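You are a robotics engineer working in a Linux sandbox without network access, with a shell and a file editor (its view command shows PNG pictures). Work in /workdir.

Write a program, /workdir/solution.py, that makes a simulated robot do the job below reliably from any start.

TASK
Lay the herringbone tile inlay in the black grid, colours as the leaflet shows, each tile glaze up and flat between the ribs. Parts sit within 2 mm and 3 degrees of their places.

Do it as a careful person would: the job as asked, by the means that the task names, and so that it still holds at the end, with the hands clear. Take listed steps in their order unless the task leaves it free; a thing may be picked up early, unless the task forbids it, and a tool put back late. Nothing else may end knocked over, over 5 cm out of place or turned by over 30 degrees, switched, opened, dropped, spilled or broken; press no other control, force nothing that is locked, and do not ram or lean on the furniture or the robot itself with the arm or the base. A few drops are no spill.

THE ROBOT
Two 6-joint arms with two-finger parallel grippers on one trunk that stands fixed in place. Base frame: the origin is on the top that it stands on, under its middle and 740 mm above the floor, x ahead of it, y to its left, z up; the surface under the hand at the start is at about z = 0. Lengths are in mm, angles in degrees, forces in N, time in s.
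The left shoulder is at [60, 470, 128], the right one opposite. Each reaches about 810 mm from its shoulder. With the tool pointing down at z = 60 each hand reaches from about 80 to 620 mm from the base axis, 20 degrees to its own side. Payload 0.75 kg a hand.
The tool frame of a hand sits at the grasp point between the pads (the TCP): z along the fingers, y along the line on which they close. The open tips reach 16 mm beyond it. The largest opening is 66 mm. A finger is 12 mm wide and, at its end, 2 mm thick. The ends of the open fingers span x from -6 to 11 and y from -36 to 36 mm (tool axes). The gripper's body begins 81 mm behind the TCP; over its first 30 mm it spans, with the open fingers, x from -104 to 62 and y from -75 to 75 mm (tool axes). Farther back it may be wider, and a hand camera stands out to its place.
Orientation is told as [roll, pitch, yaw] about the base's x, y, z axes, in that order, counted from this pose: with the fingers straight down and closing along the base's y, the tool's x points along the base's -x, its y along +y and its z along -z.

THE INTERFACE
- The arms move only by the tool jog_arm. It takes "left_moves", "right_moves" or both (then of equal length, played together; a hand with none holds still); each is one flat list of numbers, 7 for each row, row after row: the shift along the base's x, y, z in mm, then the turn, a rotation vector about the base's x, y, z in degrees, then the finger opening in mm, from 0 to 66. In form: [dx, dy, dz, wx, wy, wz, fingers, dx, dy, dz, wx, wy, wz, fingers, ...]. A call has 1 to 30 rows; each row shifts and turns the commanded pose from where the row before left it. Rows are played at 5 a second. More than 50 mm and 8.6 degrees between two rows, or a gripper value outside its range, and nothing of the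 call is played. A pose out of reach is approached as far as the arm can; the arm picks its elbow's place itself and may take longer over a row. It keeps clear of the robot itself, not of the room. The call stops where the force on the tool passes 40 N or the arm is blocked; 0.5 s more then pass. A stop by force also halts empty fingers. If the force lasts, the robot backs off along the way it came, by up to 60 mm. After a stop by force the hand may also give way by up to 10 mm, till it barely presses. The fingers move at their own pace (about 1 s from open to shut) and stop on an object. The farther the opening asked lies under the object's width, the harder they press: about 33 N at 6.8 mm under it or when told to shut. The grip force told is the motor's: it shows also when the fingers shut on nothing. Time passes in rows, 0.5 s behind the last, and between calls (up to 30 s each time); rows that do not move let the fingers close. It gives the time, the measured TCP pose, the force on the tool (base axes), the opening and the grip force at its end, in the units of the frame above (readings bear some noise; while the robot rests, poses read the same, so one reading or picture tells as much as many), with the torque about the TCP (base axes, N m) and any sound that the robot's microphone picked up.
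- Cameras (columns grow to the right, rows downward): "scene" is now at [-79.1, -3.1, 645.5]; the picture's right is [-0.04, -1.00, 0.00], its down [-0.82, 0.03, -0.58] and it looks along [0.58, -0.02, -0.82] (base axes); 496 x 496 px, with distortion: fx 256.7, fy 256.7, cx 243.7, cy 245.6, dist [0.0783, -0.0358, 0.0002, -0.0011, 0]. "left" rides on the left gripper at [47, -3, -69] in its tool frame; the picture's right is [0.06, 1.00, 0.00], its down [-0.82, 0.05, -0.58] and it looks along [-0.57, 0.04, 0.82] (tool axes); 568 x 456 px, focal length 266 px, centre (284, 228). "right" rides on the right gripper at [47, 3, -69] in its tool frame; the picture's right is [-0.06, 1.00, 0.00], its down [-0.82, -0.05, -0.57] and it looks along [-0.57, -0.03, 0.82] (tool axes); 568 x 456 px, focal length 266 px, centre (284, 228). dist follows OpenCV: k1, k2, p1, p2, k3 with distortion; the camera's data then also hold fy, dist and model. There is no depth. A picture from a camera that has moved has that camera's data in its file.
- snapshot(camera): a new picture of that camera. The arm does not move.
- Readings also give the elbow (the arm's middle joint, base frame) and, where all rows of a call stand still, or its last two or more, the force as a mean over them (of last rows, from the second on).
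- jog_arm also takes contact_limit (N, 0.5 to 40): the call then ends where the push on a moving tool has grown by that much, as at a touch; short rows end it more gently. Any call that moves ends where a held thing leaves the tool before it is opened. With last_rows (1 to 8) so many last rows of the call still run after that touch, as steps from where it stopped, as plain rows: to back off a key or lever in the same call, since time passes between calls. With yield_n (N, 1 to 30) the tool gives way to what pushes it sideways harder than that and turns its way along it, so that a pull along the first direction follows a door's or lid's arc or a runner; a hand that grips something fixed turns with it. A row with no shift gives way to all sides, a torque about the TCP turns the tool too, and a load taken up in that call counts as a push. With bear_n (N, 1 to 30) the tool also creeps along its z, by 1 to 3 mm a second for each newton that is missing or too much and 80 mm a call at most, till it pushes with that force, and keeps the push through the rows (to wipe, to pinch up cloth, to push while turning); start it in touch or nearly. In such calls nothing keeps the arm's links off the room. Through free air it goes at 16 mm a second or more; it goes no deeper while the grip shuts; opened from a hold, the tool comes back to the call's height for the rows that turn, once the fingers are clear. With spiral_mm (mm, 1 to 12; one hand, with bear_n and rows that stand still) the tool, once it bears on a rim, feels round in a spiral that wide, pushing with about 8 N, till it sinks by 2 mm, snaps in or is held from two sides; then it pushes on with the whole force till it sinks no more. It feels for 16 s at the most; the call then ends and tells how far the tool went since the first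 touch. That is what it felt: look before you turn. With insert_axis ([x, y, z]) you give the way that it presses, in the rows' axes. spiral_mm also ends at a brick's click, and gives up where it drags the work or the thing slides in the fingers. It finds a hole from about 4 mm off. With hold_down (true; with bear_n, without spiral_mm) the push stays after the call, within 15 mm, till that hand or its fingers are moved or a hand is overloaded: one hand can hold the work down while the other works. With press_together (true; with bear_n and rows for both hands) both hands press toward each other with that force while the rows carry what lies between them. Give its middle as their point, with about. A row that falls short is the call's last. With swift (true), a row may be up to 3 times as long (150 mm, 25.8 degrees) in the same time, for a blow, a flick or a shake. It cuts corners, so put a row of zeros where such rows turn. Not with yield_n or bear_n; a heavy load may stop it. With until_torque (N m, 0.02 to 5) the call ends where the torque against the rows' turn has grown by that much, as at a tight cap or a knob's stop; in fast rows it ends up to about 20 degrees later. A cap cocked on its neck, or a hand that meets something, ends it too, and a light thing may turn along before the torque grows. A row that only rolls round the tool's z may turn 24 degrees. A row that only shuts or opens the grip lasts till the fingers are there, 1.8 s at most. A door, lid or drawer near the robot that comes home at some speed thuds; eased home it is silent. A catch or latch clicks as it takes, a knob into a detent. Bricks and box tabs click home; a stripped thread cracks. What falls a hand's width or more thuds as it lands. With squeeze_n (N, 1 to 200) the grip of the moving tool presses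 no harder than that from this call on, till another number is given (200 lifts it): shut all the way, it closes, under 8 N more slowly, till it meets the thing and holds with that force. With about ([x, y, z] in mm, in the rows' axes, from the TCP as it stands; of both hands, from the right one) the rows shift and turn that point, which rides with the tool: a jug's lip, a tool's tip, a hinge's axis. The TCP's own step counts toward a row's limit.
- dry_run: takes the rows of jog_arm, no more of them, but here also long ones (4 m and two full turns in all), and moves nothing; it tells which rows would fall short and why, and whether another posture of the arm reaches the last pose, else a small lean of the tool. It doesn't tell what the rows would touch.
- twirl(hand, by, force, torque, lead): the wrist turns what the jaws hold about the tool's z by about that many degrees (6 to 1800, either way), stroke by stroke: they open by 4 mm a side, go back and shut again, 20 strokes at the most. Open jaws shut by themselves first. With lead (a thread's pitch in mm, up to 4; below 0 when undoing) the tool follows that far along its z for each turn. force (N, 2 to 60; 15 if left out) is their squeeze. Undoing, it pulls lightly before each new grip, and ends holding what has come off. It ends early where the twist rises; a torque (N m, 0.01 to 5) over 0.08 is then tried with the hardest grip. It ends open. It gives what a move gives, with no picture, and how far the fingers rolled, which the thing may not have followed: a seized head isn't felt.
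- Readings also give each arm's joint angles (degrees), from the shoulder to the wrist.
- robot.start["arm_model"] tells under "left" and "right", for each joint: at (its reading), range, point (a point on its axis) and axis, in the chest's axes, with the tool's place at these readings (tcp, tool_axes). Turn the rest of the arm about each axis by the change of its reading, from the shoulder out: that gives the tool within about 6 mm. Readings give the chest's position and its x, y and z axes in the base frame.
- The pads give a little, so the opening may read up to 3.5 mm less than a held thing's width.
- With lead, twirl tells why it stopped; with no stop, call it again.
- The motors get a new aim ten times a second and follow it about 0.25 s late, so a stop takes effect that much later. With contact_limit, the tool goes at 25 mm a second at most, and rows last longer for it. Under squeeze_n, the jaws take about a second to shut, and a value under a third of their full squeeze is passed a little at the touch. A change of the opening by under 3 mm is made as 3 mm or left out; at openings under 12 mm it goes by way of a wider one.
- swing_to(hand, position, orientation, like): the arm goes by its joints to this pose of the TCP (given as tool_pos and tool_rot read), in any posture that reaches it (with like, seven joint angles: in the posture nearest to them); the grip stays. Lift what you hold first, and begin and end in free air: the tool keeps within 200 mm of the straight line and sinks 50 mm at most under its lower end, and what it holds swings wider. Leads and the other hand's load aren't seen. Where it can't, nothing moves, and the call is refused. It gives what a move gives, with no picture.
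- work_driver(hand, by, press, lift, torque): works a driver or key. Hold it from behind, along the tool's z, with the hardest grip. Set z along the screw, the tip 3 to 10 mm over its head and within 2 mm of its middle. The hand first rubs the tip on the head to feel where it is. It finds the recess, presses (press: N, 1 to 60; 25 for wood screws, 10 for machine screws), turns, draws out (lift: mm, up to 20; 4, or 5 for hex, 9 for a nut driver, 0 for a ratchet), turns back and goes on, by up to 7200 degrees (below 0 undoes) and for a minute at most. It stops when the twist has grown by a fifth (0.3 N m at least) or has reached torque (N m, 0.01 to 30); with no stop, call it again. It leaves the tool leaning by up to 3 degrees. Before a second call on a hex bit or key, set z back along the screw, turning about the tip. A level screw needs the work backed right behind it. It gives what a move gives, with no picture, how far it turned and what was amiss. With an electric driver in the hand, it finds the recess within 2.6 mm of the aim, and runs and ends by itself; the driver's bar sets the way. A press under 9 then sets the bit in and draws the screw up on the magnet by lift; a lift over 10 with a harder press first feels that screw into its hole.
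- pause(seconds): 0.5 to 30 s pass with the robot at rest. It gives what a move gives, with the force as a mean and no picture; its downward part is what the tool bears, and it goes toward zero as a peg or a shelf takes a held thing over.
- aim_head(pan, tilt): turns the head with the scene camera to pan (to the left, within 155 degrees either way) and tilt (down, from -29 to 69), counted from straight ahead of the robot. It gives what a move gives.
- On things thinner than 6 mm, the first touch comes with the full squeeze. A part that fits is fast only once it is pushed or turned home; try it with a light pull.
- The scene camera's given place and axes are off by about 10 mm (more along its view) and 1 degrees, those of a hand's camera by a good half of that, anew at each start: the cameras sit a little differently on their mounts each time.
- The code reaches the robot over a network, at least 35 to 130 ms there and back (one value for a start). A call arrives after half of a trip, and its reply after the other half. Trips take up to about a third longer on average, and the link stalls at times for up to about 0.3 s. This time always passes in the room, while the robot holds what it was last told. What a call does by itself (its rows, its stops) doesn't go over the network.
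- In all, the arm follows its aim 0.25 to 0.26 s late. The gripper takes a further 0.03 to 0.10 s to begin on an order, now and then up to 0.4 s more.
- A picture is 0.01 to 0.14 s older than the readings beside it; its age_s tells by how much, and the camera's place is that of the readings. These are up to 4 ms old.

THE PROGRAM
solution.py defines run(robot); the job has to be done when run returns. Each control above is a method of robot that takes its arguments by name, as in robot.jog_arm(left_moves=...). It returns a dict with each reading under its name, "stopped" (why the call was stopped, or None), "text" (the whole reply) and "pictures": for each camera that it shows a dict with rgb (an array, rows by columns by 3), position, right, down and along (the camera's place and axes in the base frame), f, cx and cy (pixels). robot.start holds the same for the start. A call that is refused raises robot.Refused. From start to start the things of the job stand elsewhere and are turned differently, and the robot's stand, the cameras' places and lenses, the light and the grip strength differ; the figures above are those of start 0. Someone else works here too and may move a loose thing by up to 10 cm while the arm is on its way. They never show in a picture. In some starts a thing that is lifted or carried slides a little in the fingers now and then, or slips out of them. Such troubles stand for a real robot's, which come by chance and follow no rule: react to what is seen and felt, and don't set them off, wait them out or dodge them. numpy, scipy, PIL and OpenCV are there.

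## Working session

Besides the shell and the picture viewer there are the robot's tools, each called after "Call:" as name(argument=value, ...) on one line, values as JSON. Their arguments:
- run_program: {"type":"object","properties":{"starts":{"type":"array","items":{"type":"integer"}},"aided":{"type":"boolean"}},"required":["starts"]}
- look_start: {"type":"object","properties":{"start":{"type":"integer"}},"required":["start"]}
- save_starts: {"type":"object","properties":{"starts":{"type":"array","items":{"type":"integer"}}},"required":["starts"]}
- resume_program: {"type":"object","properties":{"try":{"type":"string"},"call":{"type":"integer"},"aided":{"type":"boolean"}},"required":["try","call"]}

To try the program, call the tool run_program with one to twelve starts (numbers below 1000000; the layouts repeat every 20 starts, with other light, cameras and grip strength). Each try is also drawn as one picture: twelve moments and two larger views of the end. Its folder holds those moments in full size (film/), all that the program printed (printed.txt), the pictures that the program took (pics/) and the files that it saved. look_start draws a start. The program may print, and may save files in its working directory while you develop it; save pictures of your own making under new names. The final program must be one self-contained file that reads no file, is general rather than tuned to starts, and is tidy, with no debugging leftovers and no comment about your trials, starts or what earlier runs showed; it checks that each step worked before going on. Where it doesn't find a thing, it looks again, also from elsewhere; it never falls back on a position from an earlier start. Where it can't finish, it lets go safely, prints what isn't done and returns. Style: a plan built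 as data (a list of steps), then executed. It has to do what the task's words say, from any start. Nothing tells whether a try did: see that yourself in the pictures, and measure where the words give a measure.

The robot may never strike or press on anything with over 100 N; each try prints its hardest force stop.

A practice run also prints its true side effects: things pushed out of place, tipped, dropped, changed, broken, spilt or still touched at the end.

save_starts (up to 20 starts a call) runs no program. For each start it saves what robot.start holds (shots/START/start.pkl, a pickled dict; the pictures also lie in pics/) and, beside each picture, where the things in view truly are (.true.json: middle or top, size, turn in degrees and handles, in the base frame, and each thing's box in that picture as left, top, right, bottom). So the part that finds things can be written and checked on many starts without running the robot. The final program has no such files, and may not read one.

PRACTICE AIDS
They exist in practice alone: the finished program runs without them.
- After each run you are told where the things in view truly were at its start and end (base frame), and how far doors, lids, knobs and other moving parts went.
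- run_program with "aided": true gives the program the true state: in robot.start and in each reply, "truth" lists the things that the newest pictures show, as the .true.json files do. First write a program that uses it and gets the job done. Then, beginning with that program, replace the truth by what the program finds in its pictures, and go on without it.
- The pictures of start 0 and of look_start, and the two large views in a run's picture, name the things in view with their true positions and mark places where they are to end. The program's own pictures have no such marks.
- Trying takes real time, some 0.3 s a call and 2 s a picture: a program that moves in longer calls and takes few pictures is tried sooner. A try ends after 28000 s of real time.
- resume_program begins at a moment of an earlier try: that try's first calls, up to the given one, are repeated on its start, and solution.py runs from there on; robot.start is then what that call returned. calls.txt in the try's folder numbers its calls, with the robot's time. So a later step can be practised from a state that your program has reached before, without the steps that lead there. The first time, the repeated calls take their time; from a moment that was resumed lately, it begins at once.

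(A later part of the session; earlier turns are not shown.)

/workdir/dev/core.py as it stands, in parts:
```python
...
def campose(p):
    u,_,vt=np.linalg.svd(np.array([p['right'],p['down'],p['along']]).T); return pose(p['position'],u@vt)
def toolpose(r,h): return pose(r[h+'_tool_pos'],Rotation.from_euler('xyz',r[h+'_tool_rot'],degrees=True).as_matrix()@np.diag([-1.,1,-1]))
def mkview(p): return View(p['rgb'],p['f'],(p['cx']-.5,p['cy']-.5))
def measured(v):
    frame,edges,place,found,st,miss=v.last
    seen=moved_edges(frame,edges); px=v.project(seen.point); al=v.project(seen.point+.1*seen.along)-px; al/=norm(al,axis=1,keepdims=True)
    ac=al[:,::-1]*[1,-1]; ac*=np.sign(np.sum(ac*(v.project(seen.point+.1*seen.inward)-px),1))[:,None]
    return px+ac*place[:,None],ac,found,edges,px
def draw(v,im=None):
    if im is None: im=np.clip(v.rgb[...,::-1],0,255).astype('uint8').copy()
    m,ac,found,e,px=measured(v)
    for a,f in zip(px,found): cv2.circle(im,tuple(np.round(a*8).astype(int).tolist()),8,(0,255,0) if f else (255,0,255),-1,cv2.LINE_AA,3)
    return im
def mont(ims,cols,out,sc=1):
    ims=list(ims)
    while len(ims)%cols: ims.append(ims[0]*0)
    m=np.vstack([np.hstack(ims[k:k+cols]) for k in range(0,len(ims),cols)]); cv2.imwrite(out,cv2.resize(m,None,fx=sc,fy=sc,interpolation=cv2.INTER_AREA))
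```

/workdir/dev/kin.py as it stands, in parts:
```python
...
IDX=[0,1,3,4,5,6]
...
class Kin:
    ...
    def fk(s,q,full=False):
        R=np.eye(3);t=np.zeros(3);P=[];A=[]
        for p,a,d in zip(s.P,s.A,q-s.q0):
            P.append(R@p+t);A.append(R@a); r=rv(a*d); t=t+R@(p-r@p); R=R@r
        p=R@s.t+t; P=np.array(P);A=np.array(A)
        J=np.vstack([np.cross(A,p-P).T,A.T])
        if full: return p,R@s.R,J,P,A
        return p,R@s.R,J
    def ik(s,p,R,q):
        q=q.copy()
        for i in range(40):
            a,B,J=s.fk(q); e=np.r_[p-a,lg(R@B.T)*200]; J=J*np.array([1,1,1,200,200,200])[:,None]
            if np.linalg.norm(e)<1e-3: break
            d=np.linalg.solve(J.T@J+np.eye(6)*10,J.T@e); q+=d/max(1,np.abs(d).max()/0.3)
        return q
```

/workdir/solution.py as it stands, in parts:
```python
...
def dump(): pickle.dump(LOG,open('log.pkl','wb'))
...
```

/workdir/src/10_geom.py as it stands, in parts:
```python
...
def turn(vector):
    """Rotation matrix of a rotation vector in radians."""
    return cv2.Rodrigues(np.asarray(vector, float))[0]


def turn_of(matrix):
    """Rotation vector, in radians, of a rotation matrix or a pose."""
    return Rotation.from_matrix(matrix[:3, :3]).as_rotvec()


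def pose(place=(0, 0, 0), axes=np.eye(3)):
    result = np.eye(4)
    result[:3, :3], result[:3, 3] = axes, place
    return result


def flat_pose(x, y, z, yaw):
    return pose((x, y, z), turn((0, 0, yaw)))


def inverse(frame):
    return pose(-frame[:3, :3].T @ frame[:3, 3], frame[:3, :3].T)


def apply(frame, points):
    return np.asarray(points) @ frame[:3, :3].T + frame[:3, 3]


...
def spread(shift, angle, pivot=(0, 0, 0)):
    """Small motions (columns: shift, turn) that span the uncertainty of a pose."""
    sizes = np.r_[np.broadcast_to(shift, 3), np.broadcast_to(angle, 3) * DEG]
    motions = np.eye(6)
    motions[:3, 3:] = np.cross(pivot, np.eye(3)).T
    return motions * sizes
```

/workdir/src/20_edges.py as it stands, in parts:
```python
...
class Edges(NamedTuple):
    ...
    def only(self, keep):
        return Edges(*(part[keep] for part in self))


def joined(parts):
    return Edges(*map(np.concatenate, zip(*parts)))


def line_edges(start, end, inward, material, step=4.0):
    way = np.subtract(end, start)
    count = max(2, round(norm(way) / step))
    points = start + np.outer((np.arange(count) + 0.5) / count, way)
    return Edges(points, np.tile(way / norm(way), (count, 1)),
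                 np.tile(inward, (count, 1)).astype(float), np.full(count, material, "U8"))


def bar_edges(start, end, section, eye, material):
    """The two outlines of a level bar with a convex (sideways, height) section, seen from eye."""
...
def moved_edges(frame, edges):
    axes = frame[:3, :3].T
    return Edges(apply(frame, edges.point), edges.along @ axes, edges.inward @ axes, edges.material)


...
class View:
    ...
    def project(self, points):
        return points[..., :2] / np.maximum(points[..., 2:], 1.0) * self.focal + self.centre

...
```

```bash
cd /workdir
cat > dev/geo.py <<'E'
import sys; sys.path.insert(0,'dev')
from core import *
from scipy.optimize import least_squares
from scipy.sparse import lil_matrix
CELLS=["ABCDD","EBFFG","EHHIG","JJKIL"]
RIBS=[]
for r in range(4):
    for c in range(5):
        x,y=(1.5-r)*52,(2-c)*52
        if c<4 and CELLS[r][c]!=CELLS[r][c+1]: RIBS.append((np.array([x-22,y-26,0.]),np.array([x+22,y-26,0.])))
        if r<3 and CELLS[r][c]!=CELLS[r+1][c]: RIBS.append((np.array([x-26,y-22,0.]),np.array([x-26,y+22,0.])))
names='floor ribw ribsh ridge ridgew inner outer top tw tb tz0 tb0 ww'.split()
P=np.array([15,1,17,20,.1,0,14,22,24.5,.5,3.5,.5,24.2])
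def tile_edges(P,T,half,col,eye):
    p=dict(zip(names,P));E=[];e=apply(inverse(T),eye)
    for ax,l,w in ((np.array([1.,0,0]),half,24.5),(np.array([0,1.,0]),24.5,half)):
        if col=='white': w+=p['ww']-24.5; sec=[(w,10.8),(-w,10.8)]
        else:
            w+=p['tw']-24.5; sec=[(s*a,b) for s in (1,-1) for a,b in ((w-p['tb'],11),(w,11-p['tb']),(w,p['tz0']+p['tb0']),(w-p['tb0'],p['tz0']))]
        E+=bar_edges(-ax*(l-2),ax*(l-2),sec,e,col)
    return moved_edges(T,joined(E))
def world(P,tiles,eye):
    p=dict(zip(names,P));E=[]
    sec=[(s*a,b) for s in (1,-1) for a,b in ((p['ribw'],p['floor']),(p['ribw'],p['ribsh']),(p['ridgew'],p['ridge']))]
    for a,b in RIBS: E+=bar_edges(a,b,sec,eye,'rib')
    vis=[np.ones(len(joined(E).point),bool)]
    for n,d,l in (((1,0,0),104,130),((-1,0,0),104,130),((0,1,0),130,104),((0,-1,0),130,104)):
        n=np.array(n,float);t=np.cross(UP,n)
        c=n*(d+p['outer'])+UP*p['top'];E.append(line_edges(c-t*(l+12),c+t*(l+12),-n,'rim')); vis.append(np.full(len(E[-1].point),eye@n<d+14)&~((n[0]>0)&(abs(E[-1].point[:,1])<48)))
        c=n*(d+p['inner'])+UP*p['top'];E.append(line_edges(c-t*(l-2),c+t*(l-2),n,'wall'));vis.append(np.full(len(E[-1].point),True))
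    for T,half,col in tiles: E.append(tile_edges(P,T,half,col,eye));vis.append(np.full(len(E[-1].point),True))
    return joined(E),np.concatenate(vis)
def finger_edges(gap):
    E=[]
    for s in (1,-1):
        m=lambda x,y,z:np.array([x,s*(y+gap/2),z])
        E+=[line_edges(m(7.6,0,16),m(-.7,0,16),[0,s,0],'finger',1),line_edges(m(-2.3,.13,14.4),m(-16.24,4.03,-24),[0,s,0],'finger',2.5),line_edges(m(8.3,2.28,15),m(14.17,14.92,-14),[-1,0,0],'finger',2)]
    return joined(E)
def mask(v,mount,gap):
    m=np.zeros_like(v.free)
    for s in (1,-1):
        X=np.array([(8.6,0,16),(-1.7,0,16),(-30.7,8,-64),(-20,60,-64),(20,60,-50),(18,23.2,-33),(8.3,2.28,15)])+[0,gap/2,0]
        cv2.fillPoly(m,[v.project(apply(inverse(mount),X*[1,s,1])).astype(np.int32)],1)
    v.free[cv2.dilate(m,np.ones((11,11)))>0]=0
COL='blue white yellow white green green red red white white yellow blue'.split()
def load(run):
    L=pickle.load(open(f'runs/{run}/log.pkl','rb'));tr=L[0]['truth']
    G=np.array([t for t in tr if t['name']=='setting grid'][0]['centre']);G[2]=0
    tiles=[(flat_pose(*(t['centre']-G)[:2],12,t['yaw']*DEG),t['size'][0]/2,c) for t,c in zip(tr,COL)]
    mounts={}
    for h in ('left','right'):
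        nom=inverse(toolpose(L[0],h))@campose(L[0]['pictures'][h]);v=mkview(L[0]['pictures'][h])
        mounts[h]=inverse(v.fit(lambda e:finger_edges(66),inverse(nom),spread(5,.5,(47,0,-69)),50).pose)
    return L,G,tiles,mounts
if __name__=='__main__':
  for it in range(2):
    data=[];ims=[];out=[]
    for run in ('005_start0','005_start1','005_start2','005_start8'):
        L,G,tiles,mounts=load(run);sh=[]
        for r in L[2:]:
            h=r['hand'];v=mkview(r['pictures'][h]);mask(v,mounts[h],r[h+'_finger_gap'])
            cam=pose(-G)@toolpose(r,h)@mounts[h]
            def model(eye):
                E,vis=world(P,tiles,eye);vis&=norm(E.point-eye,axis=1)<eye[2]*2;return E.only(vis)
            f=v.fit(model,inverse(cam),spread(7,2,(pose(-G)@toolpose(r,h))[:3,3]),45);sh.append(f.share)
            m,ac,found,e,px=measured(v);full=world(P,tiles,inverse(v.last[0])[:3,3])[0].point
            idx=np.array([norm(full-p,axis=1).argmin() for p in e.point])
            if f.share>.5: data.append((tiles,f.pose,idx[found],m[found],ac[found],v,run))
            ims.append(draw(v));r.pop('pictures');out.append((run,h,r,pose(G)@inverse(f.pose)@inverse(mounts[h]),f.share))
        print(np.array(sh))
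    pickle.dump(out,open('dev/poses.pkl','wb'));pickle.dump(ims,open('dev/ims.pkl','wb'))
    # linear step with poses eliminated
    H=np.zeros((len(P),len(P)));g=np.zeros(len(P));Hs={}
    for tiles,T,idx,m,ac,v,run in data:
        def res(P,T):
            e=world(P,tiles,inverse(T)[:3,3])[0].point[idx];return np.sum((m-v.project(apply(T,e)))*ac,1)
        r0=res(P,T);w=1/np.sqrt(1+(r0/.7)**2)
        A=np.array([(res(P+.01*e,T)-r0)/.01 for e in np.eye(len(P))]).T*w[:,None]
        B=np.array([(res(P,T@pose(e[:3],turn(e[3:]/100)))-r0)/.01 for e in np.eye(6)*.01]).T*w[:,None]
        Q=np.linalg.qr(B)[0];A-=Q@(Q.T@A);H+=A.T@A;g+=A.T@(r0*w)
        a=Hs.setdefault(run,[0,0]);a[0]=a[0]+A.T@A;a[1]=a[1]+A.T@(r0*w)
    for run,(a,b) in Hs.items(): print(run,P-np.linalg.solve(a+np.eye(len(P))*10,b))
    P=P-np.linalg.solve(H+np.eye(len(P))*10,g);print(dict(zip(names,P.round(2).tolist())))
E
time python3 dev/geo.py; python3 -c "
import sys; sys.path.insert(0,'dev')
from core import *
I=pickle.load(open('dev/ims.pkl','rb'));mont([I[i] for i in (3,4,13,32+4,64+1,96+20)],3,'dev/a.png')"
```

```text
[0.99 0.93 0.95 0.8  0.64 0.72 0.79 0.8  0.77 0.86 0.99 0.72 0.82 0.86 0.83 0.78 0.92 0.84 0.89 0.7  0.62 0.76 0.84 0.78 0.9  0.86 0.79 0.88 0.74 0.77 0.76 0.8 ]
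[0.89 0.91 0.95 0.82 0.65 0.73 0.8  0.72 0.93 0.85 0.95 0.93 0.75 0.82 0.7  0.69 0.93 0.98 0.99 0.67 0.62 0.74 0.78 0.87 0.86 0.91 0.82 0.91 0.82 0.76 0.82 0.83]
[0.89 0.89 0.87 0.8  0.76 0.64 0.81 0.82 0.81 0.81 0.93 0.85 0.7  0.82 0.66 0.78 0.9  0.94 0.99 0.7  0.78 0.84 0.77 0.8  0.82 0.89 0.95 0.76 0.79 0.76 0.85 0.83]
[0.94 0.93 1.   0.81 0.77 0.73 0.84 0.72 0.81 0.85 0.92 0.93 0.74 0.8  0.83 0.76 0.93 0.96 0.98 0.7  0.76 0.85 0.77 0.89 0.87 0.88 0.83 0.9  0.83 0.76 0.81 0.86]
005_start0 [15.99  1.08 18.17 20.26  0.33 -0.   13.84 22.03 24.31  0.53  3.39  0.4  24.18]
005_start1 [15.81  1.08 18.17 20.12  0.36  0.05 13.95 21.85 24.29  0.49  3.36  0.43 24.21]
005_start2 [15.86  1.09 17.91 20.21  0.35 -0.03 13.85 22.03 24.34  0.71  3.38  0.41 24.18]
005_start8 [15.88  1.07 18.23 20.27  0.32  0.03 13.88 21.96 24.33  0.52  3.44  0.44 24.2 ]
{'floor': 16.08, 'ribw': 1.06, 'ribsh': 18.6, 'ridge': 20.41, 'ridgew': 0.36, 'inner': -0.01, 'outer': 13.85, 'top': 22.17, 'tw': 24.32, 'tb': 0.52, 'tz0': 3.44, 'tb0': 0.46, 'ww': 24.19}
[0.91 0.88 0.92 0.83 0.69 0.78 0.87 0.89 0.8  0.87 0.99 0.86 0.85 0.93 0.86 0.81 0.91 0.83 0.93 0.74 0.66 0.81 0.87 0.84 0.9  0.9  0.81 0.88 0.73 0.79 0.83 0.82]
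[0.9  0.79 0.94 0.85 0.71 0.74 0.9  0.77 0.94 0.87 0.96 0.94 0.79 0.88 0.8  0.79 0.93 0.97 0.95 0.69 0.64 0.83 0.89 0.89 0.87 0.96 0.84 0.9  0.8  0.84 0.86 0.85]
[0.89 0.91 0.87 0.81 0.68 0.64 0.84 0.85 0.83 0.83 0.89 0.9  0.76 0.84 0.7  0.75 0.9  0.92 0.97 0.7  0.79 0.9  0.84 0.82 0.87 0.92 0.94 0.76 0.8  0.85 0.8  0.87]
[0.94 0.91 0.99 0.83 0.81 0.76 0.89 0.74 0.85 0.86 0.93 0.98 0.81 0.88 0.82 0.79 0.92 0.96 0.96 0.71 0.77 0.88 0.87 0.9  0.88 0.93 0.87 0.9  0.83 0.89 0.83 0.87]
005_start0 [16.73  1.1  18.98 20.81  0.41  0.16 13.83 22.16 24.25  0.51  3.42  0.46 24.18]
005_start1 [16.67  1.1  19.22 20.82  0.39  0.06 13.77 22.18 24.24  0.54  3.38  0.39 24.2 ]
005_start2 [16.59  1.09 19.06 20.79  0.38  0.16 13.88 21.99 24.28  0.65  3.38  0.46 24.18]
005_start8 [16.64  1.09 19.2  20.82  0.41  0.15 13.82 22.11 24.27  0.5   3.44  0.51 24.21]
{'floor': 16.77, 'ribw': 1.09, 'ribsh': 19.27, 'ridge': 20.93, 'ridgew': 0.39, 'inner': 0.13, 'outer': 13.81, 'top': 22.21, 'tw': 24.26, 'tb': 0.52, 'tz0': 3.42, 'tb0': 0.5, 'ww': 24.19}
real	1m20.607s
user	1m53.978s
sys	0m1.804s
```

View /workdir/dev/a.png

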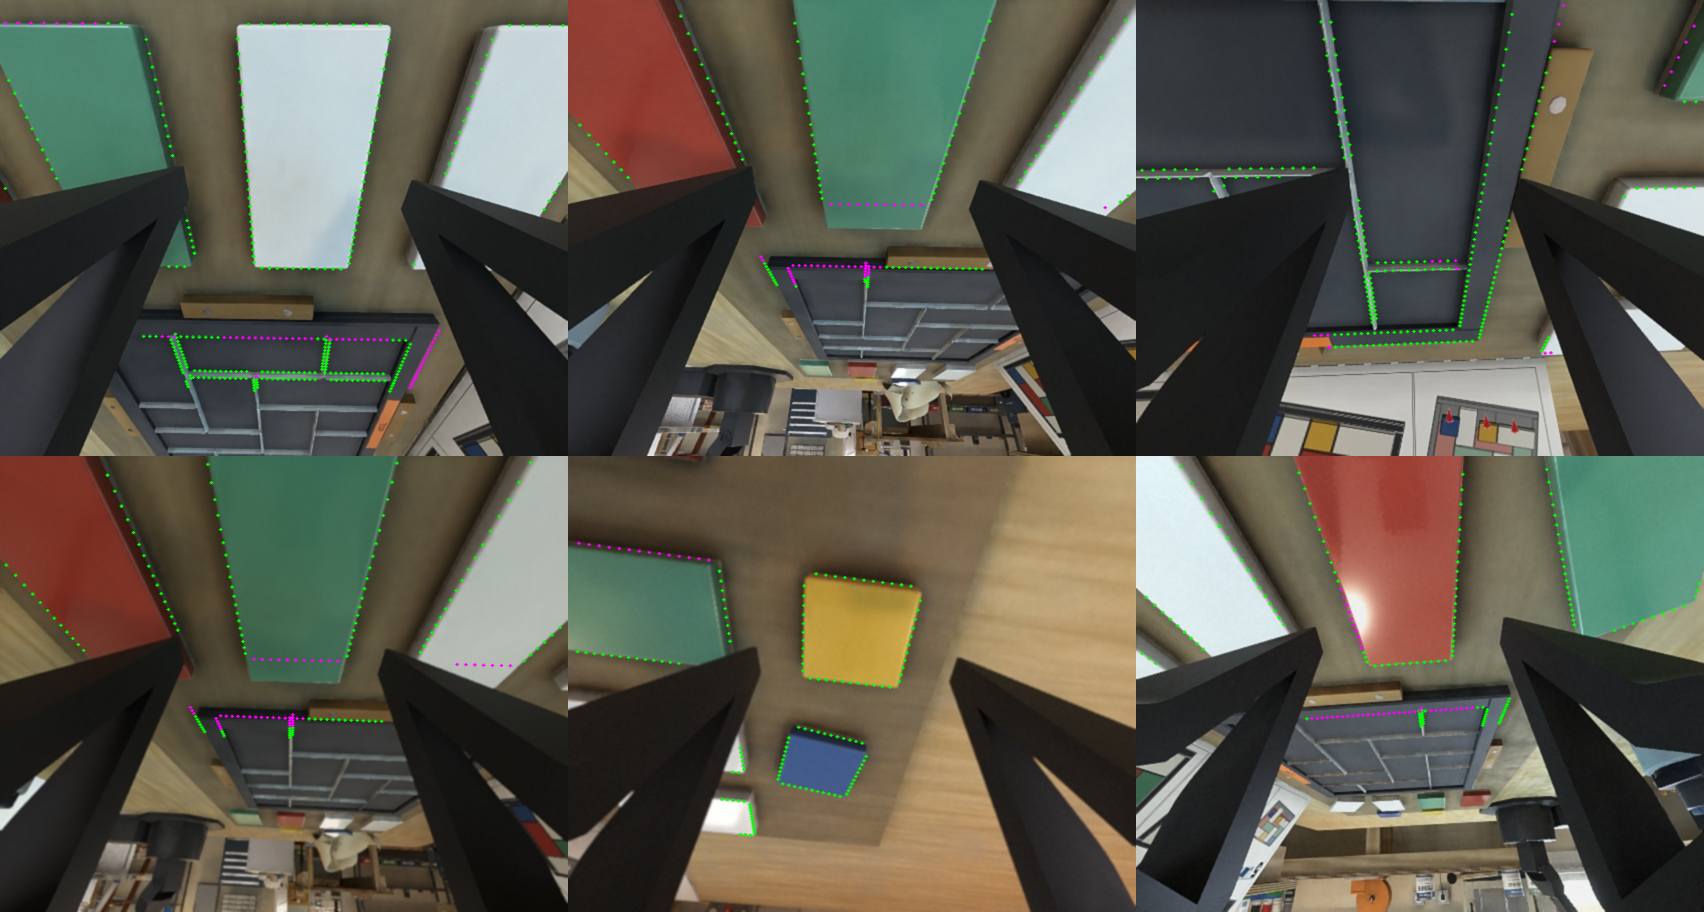

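```bash
cd /workdir && sed -i "s/^P=np.array.*/P=np.array([17,1.09,19.4,21.1,.39,0.1,13.85,22,24.26,.5,3.4,.5,24.2])/; s/vis.append(np.full(len(E\[-1\].point),True))\$/vis.append(np.full(len(E[-1].point),True))/; s/n,'wall'));vis.append(np.full(len(E\[-1\].point),True))/n,'wall'));vis.append(np.full(len(E[-1].point),eye@n<d))/; s/for it in range(2)/for it in range(1)/" dev/geo.py && python3 dev/geo.py | tail -1; cat > dev/err.py <<'E'
import sys; sys.path.insert(0,'dev')
from core import *; from kin import Kin,IDX
np.set_printoptions(precision=1,suppress=True,linewidth=200,floatmode='fixed',sign=' ')
out=pickle.load(open('dev/poses.pkl','rb'));st=pickle.load(open('shots/0/start.pkl','rb'))
for k,(run,h,r,T,sh) in enumerate(out[:48]):
    K=Kin(st,h);R=toolpose(r,h);q=K.ik(R[:3,3],R[:3,:3],np.radians(r[h+'_joint angles'])[IDX]);qt=K.ik(T[:3,3],T[:3,:3],q)
    print(run[-1],h[0],'%.2f'%sh,(q/DEG).astype(int),T[:3,3]-R[:3,3],(qt-q)/DEG)
E
python3 dev/err.py
```

```text
{'floor': 17.31, 'ribw': 1.1, 'ribsh': 19.76, 'ridge': 21.34, 'ridgew': 0.46, 'inner': 0.29, 'outer': 13.82, 'top': 21.92, 'tw': 24.25, 'tb': 0.54, 'tz0': 3.41, 'tb0': 0.49, 'ww': 24.2}
0 l 0.92 [ 28  -5 118   0  66  28] [ 1.5  2.0 -0.1] [ 0.8  0.5 -0.5 -2.2  0.6 -2.1]
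0 l 0.93 [ 28  -1 122   0  58  27] [ 1.3  1.7 -0.5] [ 0.8  0.5 -0.5 -2.2  0.6 -2.0]
0 l 0.92 [  21   13  103    0   63   21] [ 0.7  0.7 -0.5] [ 0.8  0.4 -0.5 -2.2  0.7 -2.0]
0 l 0.94 [ 35  20  92   1  68 -54] [ 1.3  1.1 -0.8] [ 0.8  0.5 -0.6 -2.5  0.8 -2.0]
0 l 0.96 [ 34   5 118  23  48 -69] [-0.8  1.7 -2.7] [ 0.7  0.3 -0.3 -2.3  0.4 -2.1]
0 l 0.96 [ 52   1 119   1  59 -38] [ 2.7  1.8 -0.9] [ 0.6  0.6 -0.6 -2.2  0.8 -2.1]
0 l 0.90 [  62   38   38    0  102   62] [ 0.4 -0.2 -2.0] [ 0.8  0.6 -0.7 -2.3  0.6 -2.2]
0 l 0.92 [ 61  31  66   0  83  15] [ 2.1  1.2 -2.6] [ 0.5  0.4 -0.2 -1.9  0.3 -2.6]
0 l 0.90 [ 59  30  76   1  74 -30] [ 1.1  1.6  0.3] [ 0.9  0.7 -1.2 -2.7  1.8 -1.9]
0 l 0.91 [ 54  35  68  10  65 -38] [ 0.4  0.9 -3.0] [ 0.6  0.8 -1.1 -2.3  1.2 -2.1]
0 l 0.97 [ 45  54  36  18  73 -47] [ 0.1 -1.6 -6.9] [ 0.5  4.3 -7.7 -1.8  5.2 -1.3]
0 l 0.82 [ 44  51  41   1  89 -45] [ 0.9  0.2 -1.1] [ 0.9  1.1 -1.9 -2.6  1.5 -2.2]
0 l 0.89 [ 55  41  59 -17  68  60] [ 1.2 -1.0 -0.1] [ 0.6  0.8 -1.1 -2.0  1.0 -2.6]
0 l 0.95 [ 50  34  70   0  75  50] [ 1.3  0.4 -2.0] [ 0.8  0.5 -0.5 -2.5  0.4 -2.0]
0 l 0.92 [ 58  36  65   0  77  58] [ 1.2  0.2 -1.3] [ 0.7  1.0 -1.5 -2.2  1.6 -2.3]
0 l 0.85 [ 54  43  52  12  92  53] [ 1.2  0.6 -2.6] [ 0.7  1.3 -2.0 -2.2  1.7 -2.1]
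0 r 0.91 [ 17  -9 122   0  66  17] [-0.4  1.2 -0.1] [-0.7 -0.6  0.6  1.5 -1.0  1.0]
0 r 0.91 [ 17  -5 127   0  56  17] [-0.8  1.3  0.3] [-0.6 -0.7  0.7  1.5 -1.0  1.1]
0 r 0.84 [  13   11  107    0   61   12] [-1.0  2.0 -0.0] [ 0.2 -0.9  1.3  0.3 -1.8  3.3]
0 r 0.82 [ 28  16 100   1  64 -61] [-0.5  1.7  0.7] [-0.2 -0.5  0.6  1.0 -1.0  1.8]
0 r 0.94 [ 25   0 124  24  50 -79] [ 0.5  0.0  1.8] [-0.5 -0.7  0.7  1.4 -0.9  1.3]
0 r 0.91 [ 44  -5 129   1  56 -45] [-2.0  2.2  0.6] [-0.1 -0.6  0.6  1.2 -0.9  1.8]
0 r 0.95 [ 59  24  63   0  92  59] [-3.7  1.1  0.7] [-0.0 -1.2  1.8  1.2 -1.8  1.8]
0 r 0.86 [ 57  21  83   0  76  11] [-2.1  0.7 -0.2] [-0.5 -1.0  1.6  1.7 -1.9  1.2]
0 r 0.91 [ 55  21  91   0  68 -34] [-2.2  2.0  0.1] [-0.1 -0.6  0.9  1.2 -1.4  1.7]
0 r 0.95 [ 50  26  84  11  59 -44] [-0.5  1.2  2.3] [-0.3 -0.4  0.5  1.3 -0.6  1.6]
0 r 0.83 [ 41  41  60  21  63 -55] [ 0.2  0.7  2.5] [-0.3 -0.6  1.0  1.3 -1.1  1.5]
0 r 0.95 [ 39  39  63   1  79 -50] [-1.1  0.9  1.4] [-0.2 -0.8  1.2  1.0 -1.2  1.9]
0 r 0.75 [ 51  31  77 -17  59  58] [-3.2  1.2  0.7] [ 0.1 -0.7  1.1  0.5 -1.0  2.8]
0 r 0.86 [ 46  26  84   0  69  46] [-2.3  1.8  0.8] [-0.0 -0.8  1.1  0.9 -1.4  2.1]
0 r 0.86 [ 55  26  83   0  69  55] [-2.4  2.1  1.2] [-0.1 -0.4  0.4  1.3 -0.6  2.0]
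0 r 0.86 [ 50  32  72  11  84  48] [-1.9  2.2  1.1] [-0.2 -0.6  0.9  1.4 -1.1  1.7]
1 l 0.90 [ 27  -5 118   0  67  27] [ 1.1  2.1 -0.5] [ 0.1  0.3 -0.2 -0.9  0.3 -3.2]
1 l 0.91 [ 27  -1 122   0  58  27] [ 0.8  1.4 -0.3] [ 0.3  0.3 -0.4 -1.1  0.5 -2.8]
1 l 0.94 [  21   13  102    0   63   21] [-0.1  0.4  0.3] [ 0.6  0.2 -0.4 -1.3  0.6 -2.2]
1 l 0.98 [ 35  21  91   1  68 -54] [ 0.9  1.1 -0.2] [ 0.3  0.5 -0.7 -1.2  1.0 -2.8]
1 l 0.97 [ 34   5 117  23  49 -69] [-0.5  1.6 -1.2] [ 0.2  0.3 -0.4 -1.1  0.9 -3.0]
1 l 0.88 [ 52   2 119   1  59 -38] [ 1.8  1.8 -0.1] [ 0.1  0.4 -0.5 -1.0  0.9 -3.2]
1 l 0.92 [  62   39   37    0  103   62] [-0.3  1.2 -0.5] [ 0.4 -0.4  0.8 -1.2 -0.3 -2.9]
1 l 0.79 [ 60  32  65   0  84  15] [ 1.8  2.2 -1.0] [-0.0 -0.1  0.3 -0.6 -0.1 -3.4]
1 l 0.79 [ 59  31  76   0  74 -30] [ 1.6  1.4 -0.9] [ 0.1  0.3 -0.4 -0.8  0.6 -3.1]
1 l 0.90 [ 54  36  67  10  66 -39] [ 0.9  1.2 -1.0] [ 0.1  0.7 -1.2 -0.8  1.5 -3.1]
1 l 0.96 [ 45  54  35  18  73 -47] [ 0.3  0.5 -2.4] [ 0.2  1.2 -2.2 -1.0  1.7 -2.6]
1 l 0.92 [ 44  50  42   1  89 -45] [ 1.1  1.3  0.1] [ 0.2  0.8 -1.5 -1.2  1.4 -2.7]
1 l 0.83 [ 55  41  58 -17  68  59] [ 0.7  0.3  0.0] [ 0.3  0.2 -0.3 -1.0  0.4 -2.9]
1 l 0.92 [ 50  35  69   0  76  50] [ 0.5  0.8 -0.4] [ 0.4  0.2 -0.2 -1.4  0.3 -2.6]
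1 l 0.81 [ 58  36  65   0  77  58] [ 1.4  1.1 -0.7] [ 0.1  0.4 -0.5 -0.8  0.6 -3.1]
1 l 0.81 [ 54  43  52  11  92  53] [ 0.7  0.5 -1.5] [ 0.4  0.7 -1.2 -1.4  1.0 -2.4]
```

```bash
cd /workdir && cat > dev/err.py <<'E'
import sys; sys.path.insert(0,'dev')
from core import *; from kin import Kin,IDX
np.set_printoptions(precision=1,suppress=True,linewidth=200,floatmode='fixed',sign=' ')
out=pickle.load(open('dev/poses.pkl','rb'));st=pickle.load(open('shots/0/start.pkl','rb'))
for k in range(0,128,16):
    W=[];Tl=[];D=[];A=[]
    for run,h,r,T,sh in out[k:k+16]:
        K=Kin(st,h);R=toolpose(r,h);q=K.ik(R[:3,3],R[:3,:3],np.radians(r[h+'_joint angles'])[IDX])
        W.append(turn_of(T@inverse(R))/DEG);Tl.append(turn_of(inverse(R)@T)/DEG);D.append(T[:3,3]-R[:3,3]);A.append(np.c_[K.fk(q)[2][3:],R[:3,:2]*.5])
    W,Tl,D=map(np.array,(W,Tl,D));A=np.vstack(A);x=np.linalg.solve(A.T@A+np.eye(8)*.02,A.T@W.ravel());res=(W.ravel()-A@x).reshape(-1,3)
    print(run[-1],h[0],'pos',D.mean(0),D.std(0),'W',W.mean(0),W.std(0),'T',Tl.std(0),'fit',x,res.std(0),abs(res).max(0))
E
python3 dev/err.py
```

```text
0 l pos [ 1.1  0.7 -1.7] [ 0.8  1.0  1.7] W [ 2.0 -1.1 -3.5] [ 0.3  0.5  0.4] T [ 0.8  1.6  0.5] fit [ 1.7  0.1  0.1 -2.3  0.5 -1.2  0.0  0.2] [ 0.2  0.3  0.1] [ 0.6  0.9  0.3]
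0 r pos [-1.5  1.4  0.9] [ 1.2  0.6  0.8] W [ 1.3  0.1 -2.4] [ 0.3  0.6  0.3] T [ 0.8  0.7  0.3] fit [-0.4 -0.3 -0.3  1.1 -0.3  1.7 -0.1 -0.1] [ 0.3  0.2  0.2] [ 0.7  0.6  0.6]
1 l pos [ 0.8  1.2 -0.6] [ 0.7  0.6  0.7] W [ 1.0 -0.5 -3.4] [ 0.3  0.4  0.3] T [ 0.5  0.8  0.3] fit [ 0.8  0.1  0.1 -1.2  0.4 -2.3  0.4 -0.1] [ 0.2  0.2  0.1] [ 0.4  0.3  0.3]
1 r pos [-1.0  3.7  0.4] [ 1.2  0.9  0.5] W [ 1.1 -0.7  2.2] [ 0.4  0.4  0.2] T [ 0.8  0.3  0.2] fit [ 0.4 -0.2 -0.2  0.5 -0.6 -2.1  0.0 -0.5] [ 0.2  0.2  0.1] [ 0.4  0.6  0.3]
2 l pos [-0.1  2.3  1.3] [ 0.9  1.2  1.1] W [-0.9  2.0  2.4] [ 0.4  0.4  0.5] T [ 0.7  1.5  0.5] fit [-0.4  0.1  0.1  2.3  0.4  1.7 -0.2 -0.4] [ 0.2  0.2  0.1] [ 0.6  0.3  0.2]
2 r pos [-0.8  0.0 -1.3] [ 0.9  0.6  1.1] W [ 0.2 -0.3 -0.1] [ 0.2  0.2  0.2] T [ 0.4  0.2  0.2] fit [-0.6  0.1  0.1  0.1 -0.6 -0.6  0.1  0.1] [ 0.2  0.2  0.1] [ 0.5  0.3  0.4]
8 l pos [ 4.1  4.6 -0.1] [ 2.2  1.3  1.5] W [ 3.5 -0.4 -0.9] [ 0.4  1.4  0.7] T [ 1.9  2.4  0.6] fit [ 1.0  0.1  0.1 -3.5  2.2  1.6  0.8 -0.2] [ 0.2  0.4  0.1] [ 0.4  1.3  0.1]
8 r pos [-0.7 -0.8 -1.2] [ 0.9  0.6  1.1] W [ 0.4 -0.1 -0.8] [ 0.3  0.2  0.2] T [ 0.4  0.3  0.2] fit [-0.7  0.0  0.0  0.3 -0.3 -0.0  0.1 -0.5] [ 0.2  0.2  0.1] [ 0.5  0.3  0.4]
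```

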